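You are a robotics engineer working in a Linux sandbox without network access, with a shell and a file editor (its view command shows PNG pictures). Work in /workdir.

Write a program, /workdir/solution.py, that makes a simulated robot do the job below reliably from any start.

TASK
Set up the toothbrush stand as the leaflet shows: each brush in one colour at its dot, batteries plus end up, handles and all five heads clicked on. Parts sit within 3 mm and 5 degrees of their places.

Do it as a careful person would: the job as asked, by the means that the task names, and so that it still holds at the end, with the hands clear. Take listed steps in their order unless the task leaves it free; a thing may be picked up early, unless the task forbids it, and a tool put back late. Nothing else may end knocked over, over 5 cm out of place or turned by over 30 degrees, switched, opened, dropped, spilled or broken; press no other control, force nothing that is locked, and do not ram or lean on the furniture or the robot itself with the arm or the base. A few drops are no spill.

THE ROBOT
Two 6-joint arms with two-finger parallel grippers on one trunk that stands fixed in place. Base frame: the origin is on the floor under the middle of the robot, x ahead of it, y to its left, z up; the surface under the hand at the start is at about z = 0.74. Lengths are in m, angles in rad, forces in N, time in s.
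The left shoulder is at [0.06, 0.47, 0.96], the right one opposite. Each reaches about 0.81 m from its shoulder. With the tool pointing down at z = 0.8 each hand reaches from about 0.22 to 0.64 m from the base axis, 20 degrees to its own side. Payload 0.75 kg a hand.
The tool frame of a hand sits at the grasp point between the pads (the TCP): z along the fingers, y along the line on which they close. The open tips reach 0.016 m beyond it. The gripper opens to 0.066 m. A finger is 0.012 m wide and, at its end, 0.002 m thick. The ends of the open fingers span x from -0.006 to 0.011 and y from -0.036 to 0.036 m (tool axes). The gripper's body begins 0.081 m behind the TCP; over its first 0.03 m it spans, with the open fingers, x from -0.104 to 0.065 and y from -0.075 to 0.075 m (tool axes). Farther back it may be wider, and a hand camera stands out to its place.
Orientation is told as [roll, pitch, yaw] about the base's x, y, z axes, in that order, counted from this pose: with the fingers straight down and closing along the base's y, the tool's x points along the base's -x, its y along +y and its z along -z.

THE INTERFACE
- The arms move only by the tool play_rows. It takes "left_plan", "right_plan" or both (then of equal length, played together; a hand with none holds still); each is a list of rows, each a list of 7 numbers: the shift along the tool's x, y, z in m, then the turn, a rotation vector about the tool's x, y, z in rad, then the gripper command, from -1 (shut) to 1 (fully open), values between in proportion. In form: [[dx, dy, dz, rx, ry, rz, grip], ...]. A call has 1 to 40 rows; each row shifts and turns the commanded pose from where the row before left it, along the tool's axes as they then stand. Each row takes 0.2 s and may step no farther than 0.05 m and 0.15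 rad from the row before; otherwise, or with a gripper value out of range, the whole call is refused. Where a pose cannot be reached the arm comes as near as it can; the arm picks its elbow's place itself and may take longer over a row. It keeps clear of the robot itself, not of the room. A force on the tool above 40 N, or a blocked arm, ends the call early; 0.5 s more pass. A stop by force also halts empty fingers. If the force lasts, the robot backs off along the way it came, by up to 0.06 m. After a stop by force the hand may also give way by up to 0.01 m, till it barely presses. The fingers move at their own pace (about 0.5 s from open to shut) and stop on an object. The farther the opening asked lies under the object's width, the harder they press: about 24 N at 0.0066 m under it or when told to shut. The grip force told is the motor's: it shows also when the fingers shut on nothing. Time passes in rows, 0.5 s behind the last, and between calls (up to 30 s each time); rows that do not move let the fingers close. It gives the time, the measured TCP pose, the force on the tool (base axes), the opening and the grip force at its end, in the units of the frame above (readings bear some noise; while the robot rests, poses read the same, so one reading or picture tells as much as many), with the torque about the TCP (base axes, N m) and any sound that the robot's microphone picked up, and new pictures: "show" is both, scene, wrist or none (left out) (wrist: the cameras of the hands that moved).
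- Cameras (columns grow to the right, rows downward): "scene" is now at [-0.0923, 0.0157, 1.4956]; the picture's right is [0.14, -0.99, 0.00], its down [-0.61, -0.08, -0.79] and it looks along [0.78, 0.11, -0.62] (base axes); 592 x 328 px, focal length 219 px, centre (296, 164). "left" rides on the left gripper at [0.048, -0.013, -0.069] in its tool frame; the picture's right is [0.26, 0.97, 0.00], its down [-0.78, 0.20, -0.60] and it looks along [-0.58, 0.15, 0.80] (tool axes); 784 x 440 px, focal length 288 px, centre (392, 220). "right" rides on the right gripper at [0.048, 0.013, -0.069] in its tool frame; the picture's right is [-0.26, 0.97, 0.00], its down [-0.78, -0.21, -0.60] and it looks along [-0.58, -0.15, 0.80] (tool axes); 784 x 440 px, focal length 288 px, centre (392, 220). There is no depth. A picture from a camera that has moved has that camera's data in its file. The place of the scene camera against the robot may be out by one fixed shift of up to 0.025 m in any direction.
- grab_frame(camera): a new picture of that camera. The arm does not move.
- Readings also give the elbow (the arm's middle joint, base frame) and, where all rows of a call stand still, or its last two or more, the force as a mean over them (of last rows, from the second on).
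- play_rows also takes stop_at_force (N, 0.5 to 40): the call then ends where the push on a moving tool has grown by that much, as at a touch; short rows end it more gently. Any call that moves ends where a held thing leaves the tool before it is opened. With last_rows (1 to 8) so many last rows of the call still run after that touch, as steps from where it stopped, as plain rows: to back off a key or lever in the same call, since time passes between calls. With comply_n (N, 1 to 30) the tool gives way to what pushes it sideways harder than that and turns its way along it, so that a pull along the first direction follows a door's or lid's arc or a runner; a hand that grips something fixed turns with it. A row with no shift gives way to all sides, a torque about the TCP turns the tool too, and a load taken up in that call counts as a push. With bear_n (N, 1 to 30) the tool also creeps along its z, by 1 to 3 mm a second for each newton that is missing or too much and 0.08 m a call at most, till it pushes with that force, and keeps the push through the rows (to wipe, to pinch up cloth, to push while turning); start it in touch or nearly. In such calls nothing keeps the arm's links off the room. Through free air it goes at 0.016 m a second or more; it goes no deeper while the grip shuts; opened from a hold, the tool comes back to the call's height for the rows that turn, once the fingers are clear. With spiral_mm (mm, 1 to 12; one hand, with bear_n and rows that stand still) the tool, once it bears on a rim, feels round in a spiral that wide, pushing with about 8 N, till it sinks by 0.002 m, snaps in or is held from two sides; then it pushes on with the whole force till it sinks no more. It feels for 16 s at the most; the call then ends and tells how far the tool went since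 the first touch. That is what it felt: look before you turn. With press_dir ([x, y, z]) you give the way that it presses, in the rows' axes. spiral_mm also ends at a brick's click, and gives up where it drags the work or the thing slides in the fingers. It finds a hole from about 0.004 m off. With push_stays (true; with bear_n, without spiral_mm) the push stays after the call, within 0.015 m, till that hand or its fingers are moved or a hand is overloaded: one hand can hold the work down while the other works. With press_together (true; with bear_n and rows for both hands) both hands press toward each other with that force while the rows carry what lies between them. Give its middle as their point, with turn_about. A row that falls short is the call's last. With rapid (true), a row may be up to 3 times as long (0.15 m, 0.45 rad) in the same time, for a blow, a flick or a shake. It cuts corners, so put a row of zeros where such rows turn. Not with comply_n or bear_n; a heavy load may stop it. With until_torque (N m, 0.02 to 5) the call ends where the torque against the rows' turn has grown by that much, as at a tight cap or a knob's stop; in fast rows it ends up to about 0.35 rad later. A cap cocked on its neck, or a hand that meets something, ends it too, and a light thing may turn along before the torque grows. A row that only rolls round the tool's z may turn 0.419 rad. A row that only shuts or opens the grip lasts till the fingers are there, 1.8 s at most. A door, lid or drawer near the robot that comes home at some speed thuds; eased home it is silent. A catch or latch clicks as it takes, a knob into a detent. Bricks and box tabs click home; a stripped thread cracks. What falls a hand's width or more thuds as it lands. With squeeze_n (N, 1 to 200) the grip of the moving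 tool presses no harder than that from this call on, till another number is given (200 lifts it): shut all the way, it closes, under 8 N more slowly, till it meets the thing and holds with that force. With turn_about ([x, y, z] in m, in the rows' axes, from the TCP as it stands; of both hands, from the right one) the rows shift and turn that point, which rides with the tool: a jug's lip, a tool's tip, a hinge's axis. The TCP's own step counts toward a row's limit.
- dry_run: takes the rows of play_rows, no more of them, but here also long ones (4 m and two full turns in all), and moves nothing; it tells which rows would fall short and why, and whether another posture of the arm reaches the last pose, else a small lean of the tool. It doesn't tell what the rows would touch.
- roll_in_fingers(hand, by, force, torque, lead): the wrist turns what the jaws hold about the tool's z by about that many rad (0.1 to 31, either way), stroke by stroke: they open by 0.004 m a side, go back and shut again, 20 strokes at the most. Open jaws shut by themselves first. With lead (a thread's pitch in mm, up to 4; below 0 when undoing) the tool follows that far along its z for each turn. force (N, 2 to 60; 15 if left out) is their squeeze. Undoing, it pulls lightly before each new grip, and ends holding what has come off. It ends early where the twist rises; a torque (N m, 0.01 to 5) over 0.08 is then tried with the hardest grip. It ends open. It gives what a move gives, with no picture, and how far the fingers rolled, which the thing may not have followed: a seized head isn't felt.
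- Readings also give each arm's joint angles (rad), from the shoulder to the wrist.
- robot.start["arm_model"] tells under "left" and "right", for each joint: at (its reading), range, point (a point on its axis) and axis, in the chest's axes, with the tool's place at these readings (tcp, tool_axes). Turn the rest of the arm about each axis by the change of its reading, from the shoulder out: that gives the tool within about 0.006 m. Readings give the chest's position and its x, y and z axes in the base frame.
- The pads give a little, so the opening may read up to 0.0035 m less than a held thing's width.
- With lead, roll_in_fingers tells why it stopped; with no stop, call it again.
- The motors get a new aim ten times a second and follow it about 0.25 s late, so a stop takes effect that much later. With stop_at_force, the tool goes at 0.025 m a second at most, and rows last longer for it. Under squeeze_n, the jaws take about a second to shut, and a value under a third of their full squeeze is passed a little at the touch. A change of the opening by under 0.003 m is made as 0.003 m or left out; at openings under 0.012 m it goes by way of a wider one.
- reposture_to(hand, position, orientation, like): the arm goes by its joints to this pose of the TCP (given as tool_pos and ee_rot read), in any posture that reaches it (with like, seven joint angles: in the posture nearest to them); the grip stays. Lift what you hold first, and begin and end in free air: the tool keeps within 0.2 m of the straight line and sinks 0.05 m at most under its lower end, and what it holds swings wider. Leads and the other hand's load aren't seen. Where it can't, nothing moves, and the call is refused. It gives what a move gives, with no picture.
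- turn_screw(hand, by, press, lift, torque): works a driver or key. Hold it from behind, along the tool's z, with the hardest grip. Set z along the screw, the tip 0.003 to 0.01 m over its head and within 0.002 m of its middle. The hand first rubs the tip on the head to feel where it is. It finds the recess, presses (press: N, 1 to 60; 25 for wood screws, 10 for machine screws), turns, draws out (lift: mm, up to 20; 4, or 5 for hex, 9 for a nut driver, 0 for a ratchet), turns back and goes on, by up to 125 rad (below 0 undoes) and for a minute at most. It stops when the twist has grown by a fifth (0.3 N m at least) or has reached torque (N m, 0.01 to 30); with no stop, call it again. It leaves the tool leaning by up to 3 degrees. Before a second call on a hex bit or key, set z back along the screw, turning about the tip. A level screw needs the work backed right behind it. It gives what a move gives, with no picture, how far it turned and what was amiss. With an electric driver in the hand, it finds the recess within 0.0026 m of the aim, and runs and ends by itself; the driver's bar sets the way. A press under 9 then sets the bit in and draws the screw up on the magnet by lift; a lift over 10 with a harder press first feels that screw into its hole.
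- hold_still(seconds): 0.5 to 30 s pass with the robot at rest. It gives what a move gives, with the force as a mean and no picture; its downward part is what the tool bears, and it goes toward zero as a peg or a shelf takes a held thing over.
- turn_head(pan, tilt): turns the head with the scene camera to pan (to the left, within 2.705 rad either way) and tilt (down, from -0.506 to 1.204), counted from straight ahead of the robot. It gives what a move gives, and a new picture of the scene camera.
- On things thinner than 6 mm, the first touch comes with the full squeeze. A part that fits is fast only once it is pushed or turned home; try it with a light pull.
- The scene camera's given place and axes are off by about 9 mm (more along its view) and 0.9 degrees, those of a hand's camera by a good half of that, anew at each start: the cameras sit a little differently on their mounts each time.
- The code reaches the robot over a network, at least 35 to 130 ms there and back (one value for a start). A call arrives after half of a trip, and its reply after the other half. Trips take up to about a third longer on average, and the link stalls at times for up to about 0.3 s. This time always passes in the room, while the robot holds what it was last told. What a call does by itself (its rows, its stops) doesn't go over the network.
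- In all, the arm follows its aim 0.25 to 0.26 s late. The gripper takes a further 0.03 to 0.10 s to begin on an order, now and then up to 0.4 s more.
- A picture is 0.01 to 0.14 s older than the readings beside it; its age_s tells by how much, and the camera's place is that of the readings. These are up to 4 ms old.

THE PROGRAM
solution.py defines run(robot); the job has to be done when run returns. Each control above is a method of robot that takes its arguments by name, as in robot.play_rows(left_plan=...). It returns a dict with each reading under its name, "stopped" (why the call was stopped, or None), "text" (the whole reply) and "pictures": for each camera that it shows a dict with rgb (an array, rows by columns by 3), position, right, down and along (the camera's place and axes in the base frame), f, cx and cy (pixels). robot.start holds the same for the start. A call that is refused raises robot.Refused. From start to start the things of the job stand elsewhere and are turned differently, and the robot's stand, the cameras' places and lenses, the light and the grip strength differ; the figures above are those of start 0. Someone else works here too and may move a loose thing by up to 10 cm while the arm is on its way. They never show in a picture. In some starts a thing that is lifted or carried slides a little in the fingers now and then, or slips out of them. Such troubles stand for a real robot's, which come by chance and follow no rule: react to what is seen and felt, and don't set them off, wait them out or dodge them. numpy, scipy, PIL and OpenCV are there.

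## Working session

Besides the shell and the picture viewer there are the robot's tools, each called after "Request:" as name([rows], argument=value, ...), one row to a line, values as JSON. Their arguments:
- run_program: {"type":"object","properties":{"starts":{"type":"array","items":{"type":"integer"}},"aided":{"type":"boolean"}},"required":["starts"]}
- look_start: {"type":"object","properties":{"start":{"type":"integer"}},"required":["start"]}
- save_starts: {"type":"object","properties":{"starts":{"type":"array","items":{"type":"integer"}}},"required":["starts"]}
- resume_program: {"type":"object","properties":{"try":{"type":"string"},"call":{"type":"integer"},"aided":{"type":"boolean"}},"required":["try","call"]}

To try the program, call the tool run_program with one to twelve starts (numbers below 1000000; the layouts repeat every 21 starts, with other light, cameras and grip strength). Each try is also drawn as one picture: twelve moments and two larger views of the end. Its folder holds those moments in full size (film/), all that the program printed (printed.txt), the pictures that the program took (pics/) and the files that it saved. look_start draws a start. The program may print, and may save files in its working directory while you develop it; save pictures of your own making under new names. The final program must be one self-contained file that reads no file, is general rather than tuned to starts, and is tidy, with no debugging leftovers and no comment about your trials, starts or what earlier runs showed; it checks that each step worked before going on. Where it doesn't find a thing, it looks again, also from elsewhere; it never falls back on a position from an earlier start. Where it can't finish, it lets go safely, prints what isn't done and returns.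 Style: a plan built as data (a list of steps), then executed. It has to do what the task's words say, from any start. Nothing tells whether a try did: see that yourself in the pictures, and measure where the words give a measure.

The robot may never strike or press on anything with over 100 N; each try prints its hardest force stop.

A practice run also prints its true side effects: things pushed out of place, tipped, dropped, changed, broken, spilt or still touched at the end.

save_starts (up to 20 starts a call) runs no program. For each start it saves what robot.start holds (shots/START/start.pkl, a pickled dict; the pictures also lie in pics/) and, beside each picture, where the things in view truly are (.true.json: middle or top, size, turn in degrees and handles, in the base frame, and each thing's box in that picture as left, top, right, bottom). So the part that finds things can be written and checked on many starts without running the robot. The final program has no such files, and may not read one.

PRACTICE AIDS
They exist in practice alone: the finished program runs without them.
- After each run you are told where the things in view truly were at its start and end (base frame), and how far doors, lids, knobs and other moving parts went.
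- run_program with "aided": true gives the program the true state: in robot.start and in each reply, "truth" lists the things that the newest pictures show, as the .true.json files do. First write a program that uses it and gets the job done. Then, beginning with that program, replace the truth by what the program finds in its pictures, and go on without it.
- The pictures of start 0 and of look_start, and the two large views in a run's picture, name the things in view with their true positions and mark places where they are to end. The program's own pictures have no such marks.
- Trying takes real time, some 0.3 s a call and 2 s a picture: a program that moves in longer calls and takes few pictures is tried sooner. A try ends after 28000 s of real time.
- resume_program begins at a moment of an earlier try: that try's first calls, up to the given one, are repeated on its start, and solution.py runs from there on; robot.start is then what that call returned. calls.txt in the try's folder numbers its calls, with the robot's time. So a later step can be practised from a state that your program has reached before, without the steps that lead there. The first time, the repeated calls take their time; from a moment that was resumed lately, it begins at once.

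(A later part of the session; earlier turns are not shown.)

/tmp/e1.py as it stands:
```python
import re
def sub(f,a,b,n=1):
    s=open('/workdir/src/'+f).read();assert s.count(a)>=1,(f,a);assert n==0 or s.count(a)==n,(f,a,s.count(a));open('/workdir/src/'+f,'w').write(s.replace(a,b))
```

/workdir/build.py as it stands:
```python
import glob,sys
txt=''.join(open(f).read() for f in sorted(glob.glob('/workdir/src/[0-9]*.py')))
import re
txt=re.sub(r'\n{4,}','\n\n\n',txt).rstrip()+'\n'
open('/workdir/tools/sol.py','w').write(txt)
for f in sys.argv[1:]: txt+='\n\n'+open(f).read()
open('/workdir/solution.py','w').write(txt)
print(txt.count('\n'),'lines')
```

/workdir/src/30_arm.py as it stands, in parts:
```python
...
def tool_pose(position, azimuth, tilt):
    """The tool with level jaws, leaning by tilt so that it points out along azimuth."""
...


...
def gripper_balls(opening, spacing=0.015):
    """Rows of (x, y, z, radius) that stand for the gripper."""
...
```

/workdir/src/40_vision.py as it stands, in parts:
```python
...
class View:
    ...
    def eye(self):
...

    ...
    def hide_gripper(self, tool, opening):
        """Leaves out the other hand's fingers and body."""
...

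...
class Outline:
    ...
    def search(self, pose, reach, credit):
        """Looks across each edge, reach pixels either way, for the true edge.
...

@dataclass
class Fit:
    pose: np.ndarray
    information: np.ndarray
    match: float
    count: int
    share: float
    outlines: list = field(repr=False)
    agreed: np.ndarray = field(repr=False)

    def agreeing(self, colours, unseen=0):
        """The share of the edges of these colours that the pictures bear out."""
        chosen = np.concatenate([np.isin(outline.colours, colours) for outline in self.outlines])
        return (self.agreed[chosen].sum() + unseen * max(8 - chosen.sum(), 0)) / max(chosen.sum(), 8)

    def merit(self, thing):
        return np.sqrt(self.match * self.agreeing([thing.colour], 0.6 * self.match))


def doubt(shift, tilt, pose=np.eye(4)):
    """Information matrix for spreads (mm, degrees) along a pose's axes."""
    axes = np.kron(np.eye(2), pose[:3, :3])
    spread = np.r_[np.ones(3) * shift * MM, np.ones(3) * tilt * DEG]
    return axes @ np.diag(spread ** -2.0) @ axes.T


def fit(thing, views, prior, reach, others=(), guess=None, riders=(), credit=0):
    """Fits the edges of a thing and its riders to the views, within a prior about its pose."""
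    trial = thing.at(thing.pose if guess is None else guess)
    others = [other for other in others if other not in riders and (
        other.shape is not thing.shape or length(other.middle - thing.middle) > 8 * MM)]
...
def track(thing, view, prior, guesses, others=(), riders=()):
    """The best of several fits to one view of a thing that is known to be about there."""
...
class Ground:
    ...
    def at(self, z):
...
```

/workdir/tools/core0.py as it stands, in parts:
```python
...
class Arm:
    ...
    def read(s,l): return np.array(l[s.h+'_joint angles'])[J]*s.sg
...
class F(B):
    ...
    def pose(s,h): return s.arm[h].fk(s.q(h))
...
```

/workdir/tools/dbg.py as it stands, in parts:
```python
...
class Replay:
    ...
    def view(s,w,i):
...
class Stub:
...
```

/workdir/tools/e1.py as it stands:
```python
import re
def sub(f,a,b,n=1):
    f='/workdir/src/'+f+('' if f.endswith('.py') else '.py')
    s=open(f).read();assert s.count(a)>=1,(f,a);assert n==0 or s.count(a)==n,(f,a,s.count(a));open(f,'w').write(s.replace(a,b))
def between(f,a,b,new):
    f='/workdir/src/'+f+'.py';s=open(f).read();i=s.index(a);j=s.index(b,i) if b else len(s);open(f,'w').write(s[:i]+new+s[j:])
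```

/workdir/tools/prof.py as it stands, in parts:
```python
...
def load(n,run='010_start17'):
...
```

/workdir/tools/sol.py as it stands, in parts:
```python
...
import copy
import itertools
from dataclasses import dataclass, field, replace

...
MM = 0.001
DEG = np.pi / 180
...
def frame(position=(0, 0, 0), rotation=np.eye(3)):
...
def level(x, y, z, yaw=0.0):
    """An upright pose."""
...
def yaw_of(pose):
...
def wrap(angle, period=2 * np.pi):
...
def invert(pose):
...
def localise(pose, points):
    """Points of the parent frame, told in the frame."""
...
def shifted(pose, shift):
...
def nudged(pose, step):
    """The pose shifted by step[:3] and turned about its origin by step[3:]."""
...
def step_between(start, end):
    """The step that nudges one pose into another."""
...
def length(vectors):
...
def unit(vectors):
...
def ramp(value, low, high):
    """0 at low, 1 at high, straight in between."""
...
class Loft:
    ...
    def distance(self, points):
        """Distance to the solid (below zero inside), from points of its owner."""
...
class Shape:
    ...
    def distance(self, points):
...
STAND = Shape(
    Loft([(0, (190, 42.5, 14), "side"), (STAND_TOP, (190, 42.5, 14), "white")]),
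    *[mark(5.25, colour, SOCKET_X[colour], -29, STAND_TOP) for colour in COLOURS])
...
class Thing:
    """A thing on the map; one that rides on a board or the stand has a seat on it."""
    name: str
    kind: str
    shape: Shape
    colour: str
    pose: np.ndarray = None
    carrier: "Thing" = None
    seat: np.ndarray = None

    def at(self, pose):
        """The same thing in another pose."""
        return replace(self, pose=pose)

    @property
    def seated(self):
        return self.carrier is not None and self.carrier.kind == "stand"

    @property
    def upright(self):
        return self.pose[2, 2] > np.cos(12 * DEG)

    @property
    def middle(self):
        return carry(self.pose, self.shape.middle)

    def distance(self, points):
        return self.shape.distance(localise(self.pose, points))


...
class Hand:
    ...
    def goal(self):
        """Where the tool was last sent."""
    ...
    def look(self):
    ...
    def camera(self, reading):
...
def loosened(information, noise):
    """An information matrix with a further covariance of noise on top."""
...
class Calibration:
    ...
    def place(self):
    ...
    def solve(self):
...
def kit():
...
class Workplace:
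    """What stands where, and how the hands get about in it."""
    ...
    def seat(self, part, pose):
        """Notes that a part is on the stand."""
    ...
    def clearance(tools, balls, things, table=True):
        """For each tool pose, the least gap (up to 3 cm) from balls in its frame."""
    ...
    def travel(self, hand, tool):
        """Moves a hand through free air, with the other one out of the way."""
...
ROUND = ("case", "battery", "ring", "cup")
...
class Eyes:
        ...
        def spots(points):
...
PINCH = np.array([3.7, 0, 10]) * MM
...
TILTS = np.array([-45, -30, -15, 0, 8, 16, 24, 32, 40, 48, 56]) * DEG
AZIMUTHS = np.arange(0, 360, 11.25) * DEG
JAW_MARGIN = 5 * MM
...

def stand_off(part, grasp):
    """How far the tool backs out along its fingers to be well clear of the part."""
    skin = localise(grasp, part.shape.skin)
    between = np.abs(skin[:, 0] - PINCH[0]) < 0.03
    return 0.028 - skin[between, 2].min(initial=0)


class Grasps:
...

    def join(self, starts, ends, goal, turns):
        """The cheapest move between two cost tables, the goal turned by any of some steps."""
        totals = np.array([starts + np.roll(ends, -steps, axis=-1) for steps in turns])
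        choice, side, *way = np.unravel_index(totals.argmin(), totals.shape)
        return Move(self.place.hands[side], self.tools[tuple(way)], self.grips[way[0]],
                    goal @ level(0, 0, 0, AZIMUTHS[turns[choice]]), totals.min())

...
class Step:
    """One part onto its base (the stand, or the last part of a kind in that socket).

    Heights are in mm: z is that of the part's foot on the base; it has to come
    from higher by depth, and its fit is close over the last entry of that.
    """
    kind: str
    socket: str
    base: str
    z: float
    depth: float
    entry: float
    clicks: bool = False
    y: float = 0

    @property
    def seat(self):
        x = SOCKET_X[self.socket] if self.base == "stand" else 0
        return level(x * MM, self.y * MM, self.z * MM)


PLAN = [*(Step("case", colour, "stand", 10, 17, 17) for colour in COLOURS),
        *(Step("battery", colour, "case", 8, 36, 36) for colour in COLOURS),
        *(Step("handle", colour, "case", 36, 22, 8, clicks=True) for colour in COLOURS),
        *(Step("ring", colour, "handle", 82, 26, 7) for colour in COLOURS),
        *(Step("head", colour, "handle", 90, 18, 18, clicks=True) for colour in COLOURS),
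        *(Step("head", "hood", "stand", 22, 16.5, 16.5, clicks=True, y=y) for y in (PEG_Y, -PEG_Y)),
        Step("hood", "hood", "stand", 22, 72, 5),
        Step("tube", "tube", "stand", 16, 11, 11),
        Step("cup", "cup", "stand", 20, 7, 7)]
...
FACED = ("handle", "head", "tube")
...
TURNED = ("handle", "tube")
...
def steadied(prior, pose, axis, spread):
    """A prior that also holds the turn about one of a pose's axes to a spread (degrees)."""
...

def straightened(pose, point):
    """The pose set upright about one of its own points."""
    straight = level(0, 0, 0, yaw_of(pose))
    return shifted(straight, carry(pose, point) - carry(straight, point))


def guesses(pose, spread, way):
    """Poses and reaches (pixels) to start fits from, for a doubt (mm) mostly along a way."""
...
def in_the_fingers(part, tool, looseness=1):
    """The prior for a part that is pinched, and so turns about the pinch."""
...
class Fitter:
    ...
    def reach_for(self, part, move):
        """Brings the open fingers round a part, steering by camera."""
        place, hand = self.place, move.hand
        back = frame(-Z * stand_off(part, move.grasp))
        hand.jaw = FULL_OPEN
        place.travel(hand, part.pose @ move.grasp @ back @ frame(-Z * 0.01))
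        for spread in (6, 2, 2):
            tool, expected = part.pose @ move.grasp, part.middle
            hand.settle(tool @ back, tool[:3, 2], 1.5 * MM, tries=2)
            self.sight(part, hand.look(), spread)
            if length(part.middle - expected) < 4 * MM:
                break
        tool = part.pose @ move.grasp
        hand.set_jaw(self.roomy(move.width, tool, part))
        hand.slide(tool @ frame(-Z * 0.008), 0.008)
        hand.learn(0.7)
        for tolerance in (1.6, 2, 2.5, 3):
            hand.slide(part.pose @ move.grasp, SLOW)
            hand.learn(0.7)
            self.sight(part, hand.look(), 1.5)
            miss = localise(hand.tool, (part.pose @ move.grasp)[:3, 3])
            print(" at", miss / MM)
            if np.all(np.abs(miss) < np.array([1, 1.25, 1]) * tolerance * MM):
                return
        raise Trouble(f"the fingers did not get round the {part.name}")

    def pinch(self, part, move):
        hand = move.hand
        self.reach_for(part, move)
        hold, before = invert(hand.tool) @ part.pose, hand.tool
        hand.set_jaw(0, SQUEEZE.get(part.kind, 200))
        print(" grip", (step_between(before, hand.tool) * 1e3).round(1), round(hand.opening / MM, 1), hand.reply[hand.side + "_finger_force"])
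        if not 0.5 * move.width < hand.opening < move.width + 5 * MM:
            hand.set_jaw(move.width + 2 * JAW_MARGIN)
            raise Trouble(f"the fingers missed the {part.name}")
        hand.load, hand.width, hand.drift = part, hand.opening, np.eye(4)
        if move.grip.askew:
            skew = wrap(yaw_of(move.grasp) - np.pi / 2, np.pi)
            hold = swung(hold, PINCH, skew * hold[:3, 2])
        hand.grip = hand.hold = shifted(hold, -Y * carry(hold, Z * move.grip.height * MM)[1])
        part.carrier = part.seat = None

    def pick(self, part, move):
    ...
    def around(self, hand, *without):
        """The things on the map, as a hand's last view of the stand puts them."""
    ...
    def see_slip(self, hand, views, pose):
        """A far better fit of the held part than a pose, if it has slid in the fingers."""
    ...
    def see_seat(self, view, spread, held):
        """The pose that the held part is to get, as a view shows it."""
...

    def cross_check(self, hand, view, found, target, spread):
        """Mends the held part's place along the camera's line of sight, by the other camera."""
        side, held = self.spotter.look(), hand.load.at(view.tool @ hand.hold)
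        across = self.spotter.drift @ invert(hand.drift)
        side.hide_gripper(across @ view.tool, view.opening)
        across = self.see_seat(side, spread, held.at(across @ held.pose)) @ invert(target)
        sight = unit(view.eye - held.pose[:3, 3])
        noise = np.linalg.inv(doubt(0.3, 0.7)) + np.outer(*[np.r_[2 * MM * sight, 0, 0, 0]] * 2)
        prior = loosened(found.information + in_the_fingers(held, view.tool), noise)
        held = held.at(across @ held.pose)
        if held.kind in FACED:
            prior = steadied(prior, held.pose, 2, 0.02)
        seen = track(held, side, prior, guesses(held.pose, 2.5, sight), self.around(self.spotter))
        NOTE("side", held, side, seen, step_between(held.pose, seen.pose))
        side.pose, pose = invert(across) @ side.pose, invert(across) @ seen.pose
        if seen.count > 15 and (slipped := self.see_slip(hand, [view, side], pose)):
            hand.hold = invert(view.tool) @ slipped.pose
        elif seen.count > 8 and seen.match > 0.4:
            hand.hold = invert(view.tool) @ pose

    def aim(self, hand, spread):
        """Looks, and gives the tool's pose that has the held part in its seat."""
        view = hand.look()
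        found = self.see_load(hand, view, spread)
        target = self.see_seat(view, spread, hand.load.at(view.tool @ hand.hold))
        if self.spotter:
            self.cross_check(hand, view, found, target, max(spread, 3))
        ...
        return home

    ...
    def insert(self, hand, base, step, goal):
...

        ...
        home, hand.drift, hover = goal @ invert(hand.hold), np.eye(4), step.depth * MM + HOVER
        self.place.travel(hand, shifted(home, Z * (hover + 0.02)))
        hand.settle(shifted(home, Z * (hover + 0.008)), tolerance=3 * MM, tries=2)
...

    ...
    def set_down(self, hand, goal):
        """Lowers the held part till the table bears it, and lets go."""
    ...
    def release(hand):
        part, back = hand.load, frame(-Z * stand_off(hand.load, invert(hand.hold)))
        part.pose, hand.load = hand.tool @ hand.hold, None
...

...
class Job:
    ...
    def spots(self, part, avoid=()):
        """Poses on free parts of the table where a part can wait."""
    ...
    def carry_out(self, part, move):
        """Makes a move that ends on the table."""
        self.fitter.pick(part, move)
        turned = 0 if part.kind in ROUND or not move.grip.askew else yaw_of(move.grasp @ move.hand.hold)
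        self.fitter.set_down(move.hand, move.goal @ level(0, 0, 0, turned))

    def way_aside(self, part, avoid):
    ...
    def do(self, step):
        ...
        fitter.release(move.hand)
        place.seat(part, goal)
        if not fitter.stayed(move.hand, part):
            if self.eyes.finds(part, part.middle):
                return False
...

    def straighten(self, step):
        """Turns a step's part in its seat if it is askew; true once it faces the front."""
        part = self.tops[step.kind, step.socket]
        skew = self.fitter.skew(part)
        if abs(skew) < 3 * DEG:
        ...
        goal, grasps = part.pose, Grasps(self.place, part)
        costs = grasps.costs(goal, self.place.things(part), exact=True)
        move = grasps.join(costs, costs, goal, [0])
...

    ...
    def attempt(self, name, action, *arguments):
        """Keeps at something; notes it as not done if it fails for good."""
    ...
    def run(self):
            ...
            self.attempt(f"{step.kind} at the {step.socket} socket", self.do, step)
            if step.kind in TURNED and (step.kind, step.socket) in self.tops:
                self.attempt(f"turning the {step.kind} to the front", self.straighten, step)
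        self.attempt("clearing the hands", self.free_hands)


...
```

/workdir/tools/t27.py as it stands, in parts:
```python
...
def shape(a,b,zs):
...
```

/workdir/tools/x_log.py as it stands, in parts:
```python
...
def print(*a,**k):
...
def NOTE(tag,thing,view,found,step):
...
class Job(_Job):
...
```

View /workdir/view/a.png

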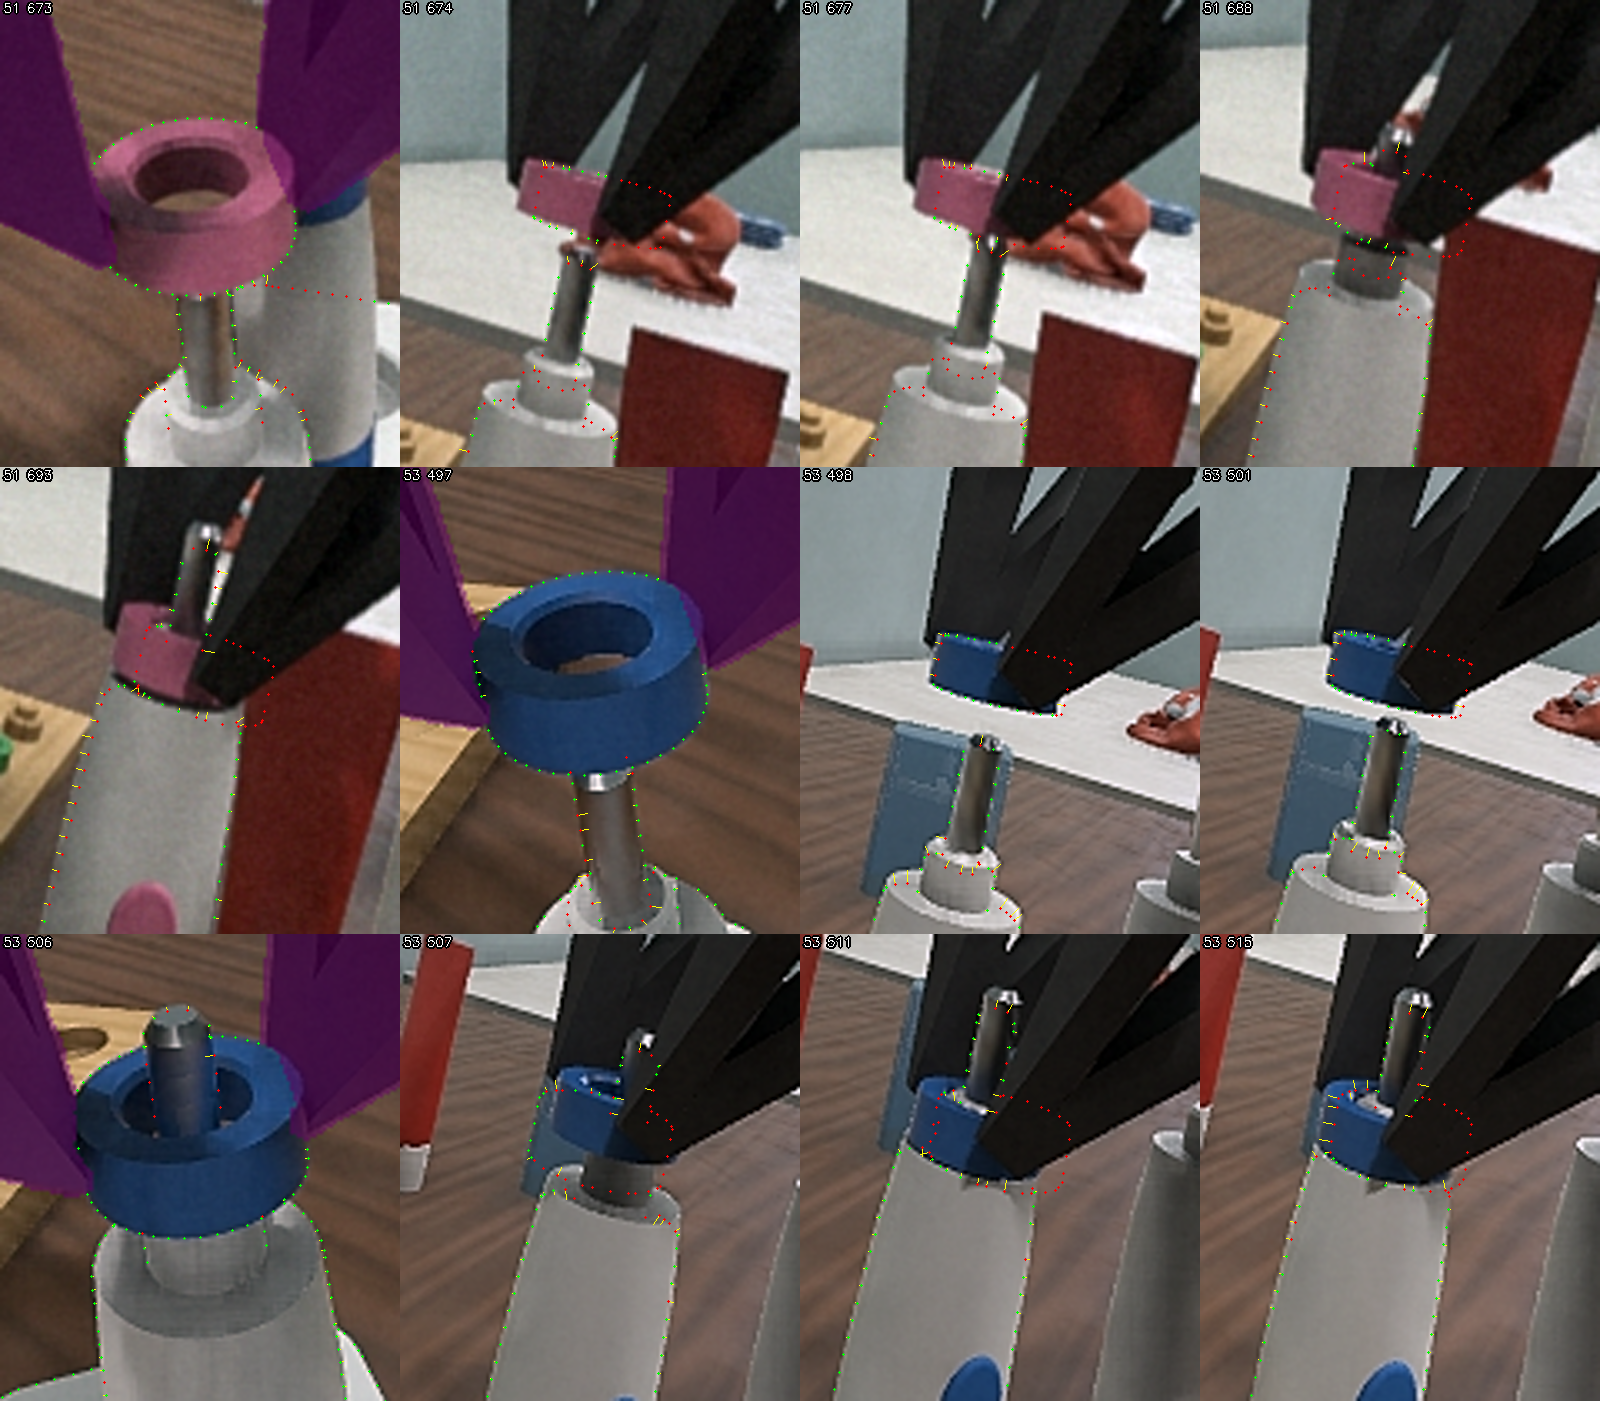

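```bash
cd /workdir; cat > /tmp/e.py <<'E'
exec(open('/workdir/tools/e1.py').read())
between('80_work','    def cross_check(self','    def aim(self','''    def cross_check(self, hand, view, found, target, spread):
        """Mends the held part's place along the camera's line of sight, by the other camera.

        Only how far to the side that camera sees the part counts, not how high.
        """
        side, held = self.spotter.look(), hand.load.at(view.tool @ hand.hold)
        across = self.spotter.drift @ invert(hand.drift)
        side.hide_gripper(across @ view.tool, view.opening)
        across = self.see_seat(side, spread, held.at(across @ held.pose)) @ invert(target)
        side.pose, sight = invert(across) @ side.pose, unit(view.eye - held.pose[:3, 3])
        noise = np.linalg.inv(doubt(0.3, 0.7)) + variance(2 * MM * sight)
        prior = loosened(found.information + in_the_fingers(held, view.tool), noise)
        if held.kind in FACED:
            prior = steadied(prior, held.pose, 2, 0.02)
        loose = loosened(prior, variance(2.5 * MM * Z))
        seen = track(held, side, loose, guesses(held.pose, 2.5, sight), self.around(hand))
        step = np.linalg.solve(prior, loose @ step_between(held.pose, seen.pose))
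        NOTE("side", held, side, seen, step)
        if seen.count > 15 and (slipped := self.see_slip(hand, [view, side], seen.pose)):
            hand.hold = invert(view.tool) @ slipped.pose
        elif seen.count > 8 and seen.match > 0.4:
            hand.hold = invert(view.tool) @ nudged(held.pose, step)

''')
sub('80_work','''def straightened(''','''def variance(shift):
    """The covariance of a pose that is unsure by a shift."""
    return np.outer(*[np.r_[shift, 0, 0, 0]] * 2)


def straightened(''')
sub('80_work','''        hand = move.hand
        self.reach_for(part, move)''','''        hand = move.hand
        part.tried.append(move)
        self.reach_for(part, move)''')
sub('80_work','''        if move.grip.askew:
            skew''','''        if part.kind == "hood":
            skew''')
sub('20_shapes','''    seat: np.ndarray = None

''','''    seat: np.ndarray = None
    tried: list = field(default_factory=list)

''')
between('70_grasps','def stand_off(','    def join(','''def stand_off(shape, grasp):
    """The move back along the fingers that takes the tool well clear of a part."""
    skin = localise(grasp, shape.skin)
    between = np.abs(skin[:, 0] - PINCH[0]) < 0.03
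    return frame(Z * (skin[between, 2].min(initial=0) - 0.028))


@functools.cache
def ways_to_hold(kind):
    """By grip, tilt and azimuth: the tool in a part's frame, its stand-off, how awkward it is."""
    part, grips = next(part for part in kit() if part.kind == kind).at(np.eye(4)), GRIPS[kind]
    tools = np.array([[[
        level(0, 0, 0, azimuth) @ tool_pose((-grip.short * MM, 0, grip.height * MM), 0, tilt)
        @ frame(-PINCH) for azimuth in AZIMUTHS] for tilt in TILTS] for grip in grips])
    backs = np.array([tool @ stand_off(part.shape, tool) for tool in tools.reshape(-1, 4, 4)])
    awkward = np.zeros(tools.shape[:3])
    for number, grip in enumerate(grips):
        gaps = Workplace.clearance(tools[number].reshape(-1, 4, 4),
                                   gripper_balls(grip.width * MM, 0.004), [part], table=False)
        fits = gaps.reshape(len(TILTS), -1) > -1.5 * MM
        leaning = ((TILTS - 16 * DEG) / (50 * DEG)) ** 2 + 0.5 * (TILTS < 0)
        if kind in ("ring", "head", "cup"):
            leaning += 1.5 * ramp(TILTS, 30 * DEG, 50 * DEG)
        awkward[number] = grip.cost + leaning[:, None]
        if grip.azimuth is not None:
            skew = np.abs(wrap(AZIMUTHS / DEG - grip.azimuth, grip.period))
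            fits &= skew < grip.askew + 1
            awkward[number] += skew / 30
        awkward[number][~fits] = np.inf
    return tools, backs.reshape(tools.shape), awkward


class Grasps:
    """Rates all ways to hold a part, by hand, grip, tilt and azimuth."""

    def __init__(self, place, part):
        self.place, self.part, self.grips = place, part, GRIPS[part.kind]
        self.tools, self.backs, awkward = ways_to_hold(part.kind)
        self.own = np.array([awkward] * 2)
        for move in part.tried:
            alike = (self.tools[..., :3, :3] * move.grasp[:3, :3]).sum((-1, -2)) > 2.8
            self.own[place.hands.index(move.hand)] += 0.4 * alike

    def costs(self, pose, things, seated=False):
        """What it costs to have the part in a pose, for every way to hold it."""
        costs = np.full(self.own.shape, np.inf)
        things = [thing for thing in things
                  if length(thing.middle - pose[:3, 3]) < thing.shape.radius + 0.3]
        depth = max(step.depth for step in PLAN if step.kind == self.part.kind) * MM * seated
        for side, hand in enumerate(self.place.hands):
            for number, grip in enumerate(self.grips):
                live = np.isfinite(self.own[side, number])
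                if grip.short and seated:
                    continue
                tools, backs = pose @ self.tools[number][live], pose @ self.backs[number][live]
                leeway = np.min([hand.arm.leeway(poses) + spare for poses, spare in (
                    (tools, 0), (shifted(tools, Z * 0.04), 0), (backs, 0.09),
                    (shifted(tools, Z * (depth + 0.015)), 0.09))], axis=0)
                live[live] = leeway > 0.03
                tools, leeway = tools[leeway > 0.03], leeway[leeway > 0.03]
                if not len(tools):
                    continue
                balls = gripper_balls(grip.width * MM + 2 * JAW_MARGIN)
                gaps = self.place.clearance(tools, balls, things)
                for shift in [*(Z * np.array([[0.02], [0.045], [0.075]])),
                              *(-tools[:, :3, 2] * np.array([[[0.02]], [[0.045]]]))]:
                    free = gaps > 0
                    gaps[free] = np.minimum(gaps[free], self.place.clearance(
                        shifted(tools, shift)[free], balls, things))
                cost = (2.5 * ramp(gaps, 12 * MM, 0) ** 2 + 1.5 * ramp(leeway, 0.3, 0) ** 2
                        + self.own[side, number][live])
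                costs[side, number][live] = np.where(gaps > 0.5 * MM, cost, np.inf)
        return costs

''')
between('70_grasps','@dataclass\nclass Grip','@dataclass\nclass Move','''@dataclass
class Grip:
    """Where to pinch a part, in mm and degrees, and what speaks against it.

    Flats take the tool at an azimuth, which repeats with a period, or askew by up to
    some angle.  A grip that is short of the part's axis only serves to fetch it.
    """
    height: float
    width: float
    azimuth: float = None
    period: float = 180
    askew: float = 0
    short: float = 0
    cost: float = 0


GRIPS = {"case": [Grip(30, 26)],
         "battery": [Grip(47, 14.3), Grip(30, 14.3, cost=0.3), Grip(30, 14.3, short=3, cost=2)],
         "handle": [Grip(68, 24)],
         "ring": [Grip(7.7, 21.6)],
         "head": [Grip(22, 13, 22.5, 45), Grip(36, 9.7, cost=0.6), Grip(48, 7.8, cost=1),
                  Grip(20, 13, short=3, cost=2)],
         "hood": [Grip(70, 40, 90), Grip(74, 56, 90, askew=34, short=12, cost=0.3)],
         "tube": [Grip(98, 10, 0), Grip(32, 26, 22.5, 45, cost=0.3)],
         "cup": [Grip(64, 55.9), Grip(74, 56.8, cost=0.3)]}
RELAY = {"head": 3.0, "ring": 1.0, "tube": 0.1}
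SQUEEZE = {"hood": 14, "tube": 18, "cup": 13}


''')
sub('10_geometry','import itertools\n','import functools\nimport itertools\n')
sub('80_work','back = frame(-Z * stand_off(part, move.grasp))','back = stand_off(part.shape, move.grasp)')
sub('80_work','part, back = hand.load, frame(-Z * stand_off(hand.load, invert(hand.hold)))','part, back = hand.load, stand_off(hand.load.shape, invert(hand.hold))')
sub('80_work','''place.travel(hand, part.pose @ move.grasp @ back @ frame(-Z * 0.01))''','''place.travel(hand, part.pose @ move.grasp @ back @ frame(-Z * 0.006))''')
sub('80_work','''shifted(home, Z * (hover + 0.02)))''','''shifted(home, Z * (hover + 0.015)))''')
sub('90_job','grasps.costs(goal, self.place.things(part), exact=True)','grasps.costs(goal, self.place.things(part), seated=True)')
sub('90_job','''        self.fitter.pick(part, move)
        turned = 0 if part.kind in ROUND or not move.grip.askew else yaw_of(move.grasp @ move.hand.hold)
        self.fitter.set_down(move.hand, move.goal @ level(0, 0, 0, turned))
''','''        fallen = not part.upright
        self.fitter.pick(part, move)
        turned = yaw_of(move.grasp @ move.hand.hold) if move.grip.askew else 0
        self.fitter.set_down(move.hand, move.goal @ level(0, 0, 0, turned))
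        part.tried.clear()
        if fallen:
            self.eyes.search(part, part.middle)
''')
sub('90_job','''    def straighten(self, step):
        """Turns a step's part in its seat if it is askew; true once it faces the front."""
        part = self.tops[step.kind, step.socket]
''','''    def straighten(self, part):
        """Turns a part in its seat if it is askew; true once it faces the front."""
''')
sub('90_job','''            if step.kind in TURNED and (step.kind, step.socket) in self.tops:
                self.attempt(f"turning the {step.kind} to the front", self.straighten, step)
''','''            if part := self.tops.get((step.facing, step.socket)):
                self.attempt(f"turning the {part.name} to the front", self.straighten, part)
''')
sub('90_job','''        place.seat(part, goal)
        if not fitter.stayed''','''        place.seat(part, goal)
        part.tried.clear()
        if not fitter.stayed''')
sub('75_plan','''    from higher by depth, and its fit is close over the last entry of that.
''','''    from higher by depth, and its fit is close over the last entry of that.
    Facing is the kind of part in that socket whose turn is checked afterwards.
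''')
sub('75_plan','''    y: float = 0
''','''    y: float = 0
    facing: str = None
''')
sub('75_plan','36, 22, 8, clicks=True)','36, 22, 8, True, facing="handle")')
sub('75_plan','82, 26, 7)','82, 26, 7, facing="handle")')
sub('75_plan','16, 11, 11)','16, 11, 11, facing="tube")')
E
python /tmp/e.py; python build.py tools/x_log.py; cd tools; sed -n 90,125p dbg.py; cat > t38.py <<'E'
from dbg import *
import sys
def ended(run,s):
    r=Replay(run);job=Job(Stub(s));w=job.place;job.eyes.table_top=np.array([[.2,-.7],[.9,-.7],[.9,.8],[.2,.8]],np.float32)
    pool=w.fixtures+w.parts
    for n,p in r.extra[0]:
        t=next(t for t in pool if t.name==n and t.pose is None);t.pose=p;t.carrier=None;t.seat=None
    for t in w.parts:
        if t.pose is not None and STAND.distance(localise(w.stand.pose,t.middle)*[1,1,0]+Z*.01)<0:w.seat(t,t.pose)
    return job,w
if __name__=='__main__':
    job,w=ended('029_start51',9);cup=[p for p in w.parts if p.kind=='cup'][0];g=Grasps(w,cup);th=w.things(cup);goal=w.stand.pose@PLAN[-1].seat
    print(cup.pose[:3,3],goal[:3,3],yaw_of(w.stand.pose)/DEG)
    def show(n,c):print(n,[[ (int(TILTS[t]/DEG),int(np.isfinite(c[s,:,t]).sum())) for t in range(len(TILTS)) if np.isfinite(c[s,:,t]).any()] for s in (0,1)])
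    st=g.costs(cup.pose,th);show('start',st);show('goal',g.costs(goal,th,True))
    for sp in job.spots(cup):show(sp[:2,3],g.costs(sp,th))
E
python t38.py
```

```text
2794 lines
    p=k[0];R=level(0,0,0,t['yaw']*DEG);return p.at(shifted(R,np.array(t['centre'])-carry(R,p.shape.middle)))
class Stub:
    Refused=KeyError
    def __init__(s,n):s.start=pickle.load(open(f'/workdir/shots/{n}/start.pkl','rb'))
def truths(s):
    T={}
    for c in['scene','left','right']:
        for t in json.load(open(f'/workdir/shots/{s}/pics/000_{c}.true.json'))['things']:T[(t['name'],tuple(t['centre']))]=t
    return list(T.values())
def world(s):
    w=Workplace(Stub(s));T=truths(s);L=lambda t,z=TABLE:level(*t['centre'][:2],z,t['yaw']*DEG)
    w.stand.pose=L([t for t in T if 'stand' in t['name']][0]);w.leaflet.pose=level(.75,w.stand.pose[1,3]*.5,TABLE,-np.pi/2)
    for t in T:
        x=truething(w,t)
        if x and x.kind!='head':
            p=[p for p in w.parts if p.name==x.name and p.pose is None][0];p.pose=x.pose
            if t['tilt']>45:
                q=resting_poses(p,True)[2];p.pose=shifted(q,np.r_[t['centre'][:2],TABLE]-carry(q,p.shape.middle)*[1,1,0])
    def mid(k):
        P=[p.pose for p in w.parts if p.kind==k and p.pose is not None];return np.mean([p[:3,3] for p in P],0),yaw_of(P[0]),len(P)
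    c,y,n=mid('handle');w.handle_board.pose=level(*c[:2],TABLE,y)@level(0,-.058,0)
    c,y,n2=mid('ring');w.peg_board.pose=level(*c[:2],TABLE,y+np.pi)@level(0,.028,0)
    for h,peg in zip([p for p in w.parts if p.kind=='head'],HEAD_PEGS):h.pose=w.peg_board.pose@peg
    return w
def topview(w,S=290,txt=''):
    im=np.full((int(.75*S),int(1.35*S),3),255,'u1');px=lambda p:np.c_[(.75-p[:,1])*S,(.9-p[:,0])*S].astype(np.int32)
    for y in(.47,-.47):cv2.circle(im,tuple(px(np.array([[.06,y]]))[0].tolist()),int(.6*S),(200,200,200),1)
    C=dict(pink=(200,100,255),green=(0,160,0),blue=(255,0,0),yellow=(0,200,230),red=(0,0,255),clear=(255,200,100),wood=(150,210,230),white=(170,170,170))
    for t in w.things():
        cv2.fillConvexPoly(im,cv2.convexHull(px(carry(t.pose,t.shape.skin))),C[t.colour])
        if t.kind=='stand':
            for k,x in SOCKET_X.items():cv2.circle(im,tuple(px(carry(t.pose,np.array([[x*MM,-.015,0]])))[0].tolist()),3,C.get(k,(0,0,0)),-1)
    cv2.rectangle(im,(0,0),im.shape[1::-1],(0,0,0),1);return label(im,txt)
def describe(m):
    z=m.grasp[:3,2];T=m.goal@m.grasp
    return f"{m.hand.side[0].upper()}{np.degrees(np.arccos(-z[2]))*(1 if m.grasp[2,0]<.01 else -1):.0f}@{np.degrees(np.arctan2(-T[0,1],T[1,1])):.0f}w{m.width*1e3:.0f}={m.cost:.1f}"
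[ 0.7  -0.06  0.74] [ 0.24 -0.03  0.76] -156.50350495050552
start [[], [(56, 1)]]
goal [[(-29, 8), (-14, 19), (0, 34), (8, 28), (16, 27), (24, 18), (32, 15), (40, 4)], [(-45, 6), (-29, 15), (-14, 26), (0, 34), (8, 26), (16, 26), (24, 26), (32, 22), (40, 12), (48, 6), (56, 6)]]
[0.26 0.1 ] [[(-45, 16), (-29, 26), (-14, 34), (0, 57), (8, 60), (16, 46), (24, 34), (32, 23), (40, 18), (48, 16), (56, 16)], [(-29, 7), (-14, 10), (8, 21), (16, 19), (24, 16), (32, 5)]]
[0.26 0.18] [[(-45, 26), (-29, 32), (-14, 44), (0, 58), (8, 58), (16, 44), (24, 35), (32, 32), (40, 30), (48, 29), (56, 24)], [(-45, 2), (-29, 3), (32, 6), (40, 8), (48, 7), (56, 2)]]
[ 0.32 -0.12] [[(-45, 2), (-29, 12), (-14, 5), (16, 6), (24, 18), (32, 18), (40, 12), (48, 2)], [(-45, 26), (-29, 51), (-14, 56), (0, 60), (8, 58), (16, 58), (24, 58), (32, 48), (40, 43), (48, 26), (56, 19)]]
[0.26 0.18] [[(-45, 26), (-29, 32), (-14, 44), (0, 58), (8, 58), (16, 44), (24, 35), (32, 32), (40, 30), (48, 29), (56, 24)], [(-45, 2), (-29, 3), (32, 6), (40, 8), (48, 7), (56, 2)]]
[0.28 0.74] [[(-45, 40), (-29, 42), (-14, 60), (0, 60), (8, 60), (16, 56), (24, 44), (32, 34), (40, 34), (48, 32), (56, 30)], []]
[0.32 0.24] [[(-45, 38), (-29, 58), (-14, 61), (0, 60), (8, 58), (16, 58), (24, 51), (32, 50), (40, 49), (48, 40), (56, 32)], [(56, 4)]]
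[ 0.28 -0.2 ] [[(-45, 2), (40, 9), (48, 8), (56, 4)], [(-45, 34), (-29, 42), (-14, 60), (0, 60), (8, 60), (16, 56), (24, 44), (32, 34), (40, 34), (48, 32), (56, 30)]]
[ 0.34 -0.26] [[], [(-45, 56), (-29, 58), (-14, 62), (0, 60), (8, 58), (16, 58), (24, 51), (32, 50), (40, 50), (48, 48), (56, 40)]]
[ 0.36 -0.64] [[], [(-45, 56), (-29, 57), (-14, 60), (0, 60), (8, 60), (16, 58), (24, 52), (32, 50), (40, 49), (48, 48), (56, 45)]]
[ 0.74 -0.16] [[], [(48, 3), (56, 5)]]
[ 0.72 -0.08] [[], []]
[0.66 0.02] [[], []]
```

```bash
cd /workdir; ls; wc -l src/*; cat build.py; cat tools/x_log.py; nproc
```

```text
build.py
pics
runs
shots
solution.py
src
src_029
start0
tools
view
   112 src/10_geometry.py
   187 src/20_shapes.py
   122 src/30_arm.py
   337 src/40_vision.py
   330 src/50_hand.py
   173 src/60_world.py
   365 src/65_eyes.py
   156 src/70_grasps.py
    48 src/75_plan.py
   149 src/78_slide.py
   532 src/80_work.py
   230 src/90_job.py
  2741 total
import glob,sys
txt=''.join(open(f).read() for f in sorted(glob.glob('/workdir/src/[0-9]*.py')))
import re
txt=re.sub(r'\n{4,}','\n\n\n',txt).rstrip()+'\n'
open('/workdir/tools/sol.py','w').write(txt)
for f in sys.argv[1:]: txt+='\n\n'+open(f).read()
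open('/workdir/solution.py','w').write(txt)
print(txt.count('\n'),'lines')
import pickle as _pk, time as _tm, builtins as _b, traceback as _tb
_LOG=open('trace.txt','w');SUM=[]
def print(*a,**k):
    _b.print(*a,**k,file=_LOG,flush=True);w=str(a[0]).strip() if a else ''
    if w in('AGAIN','DOUBT','NOT HOME','TWIST'):SUM.append(w[0].lower())
    if w in('Not done:','END','CAPPED'):_b.print(*a)
def TROUBLE(t):
    print('TROUBLE',repr(t),len(REC[0].calls));SUM.append(f'<{str(t)[4:44]}>')
    if not isinstance(t,Trouble):print(_tb.format_exc())
class Recorder:
    def __init__(s,robot):
        s._r=robot;s.start=robot.start;s.Refused=robot.Refused;s.calls=[];REC.append(s);s.shot=None
    def __getattr__(s,name):
        def call(**k):
            if len(s.calls)>CAP:raise KeyboardInterrupt
            r=getattr(s._r,name)(**k);q=dict(r,pictures={c:{a:b for a,b in p.items() if a!='rgb'} for c,p in (r.get('pictures') or {}).items()});s.calls.append((name,k,q));s.shot=len(s.calls)-1;return r
        return call
    def save(s,extra=None): _pk.dump((s.start,s.calls,(extra,NOTES)),open('log.pkl','wb'))

NOTES=[];CAP=2200
def NOTE(tag,thing,view,found,step):
    print(f'  [{REC[0].shot}]{tag} {thing.name} m{found.match:.2f}/{found.merit(thing):.2f} n{found.count}',(step[:3]*1e3).round(1),(step[3:]/DEG).round(1))
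    NOTES.append((tag,thing.name,REC[0].shot,view.pose,view.tool,view.opening,view.hand.white.copy(),found.pose))
REC=[]
def told(r,name):
    return [(t['centre'],t['yaw'],t['tilt']) for t in r.get('truth') or [] if name(t['name'])]
def TRUTH(hand,part,stand):
    T=REC[0].calls[REC[0].shot][2].get('truth') or []
    st=[t for t in T if 'stand' in t['name']]
    if not st:return
    S=level(*st[0]['centre'][:2],TABLE,st[0]['yaw']*DEG);want=localise(stand.pose,part.middle)
    c=[t for t in T if part.kind in t['name'] and 'board' not in t['name'] and (part.kind!='battery' or t['name']=='battery')]
    if not c:return
    t=min(c,key=lambda t:length(localise(S,np.array(t['centre']))-want))
    print('TRUE',t['name'],((localise(S,np.array(t['centre']))-want)*1e3).round(1),'yaw',wrap(t['yaw']-st[0]['yaw'],360),'tilt',t['tilt'],'stand',st[0]['centre'][:2],st[0]['yaw'])
def CLOCK():
    t=[c[2].get('t') for c in REC[0].calls[-5:] if c[2].get('t')]
    return f'call {len(REC[0].calls)} t{t[-1] if t else 0:.0f} cpu{_tm.process_time():.0f}'
def SAVE(job,step):
    print('MARK',PLAN.index(step),len(REC[0].calls));SUM.append(f' {PLAN.index(step)}')
_Job=Job
class Job(_Job):
    def run(s):
        try:super().run()
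        finally:s.place.robot.save([(t.name,t.pose) for t in s.place.things()])
_run=run
def run(robot):
    np.set_printoptions(precision=2,suppress=True,linewidth=190)
    try:_run(Recorder(robot))
    except KeyboardInterrupt:print('CAPPED')
    import re
    print('END',CLOCK(),re.sub(r' \d+(?= |$)','',''.join(SUM)))
2
```

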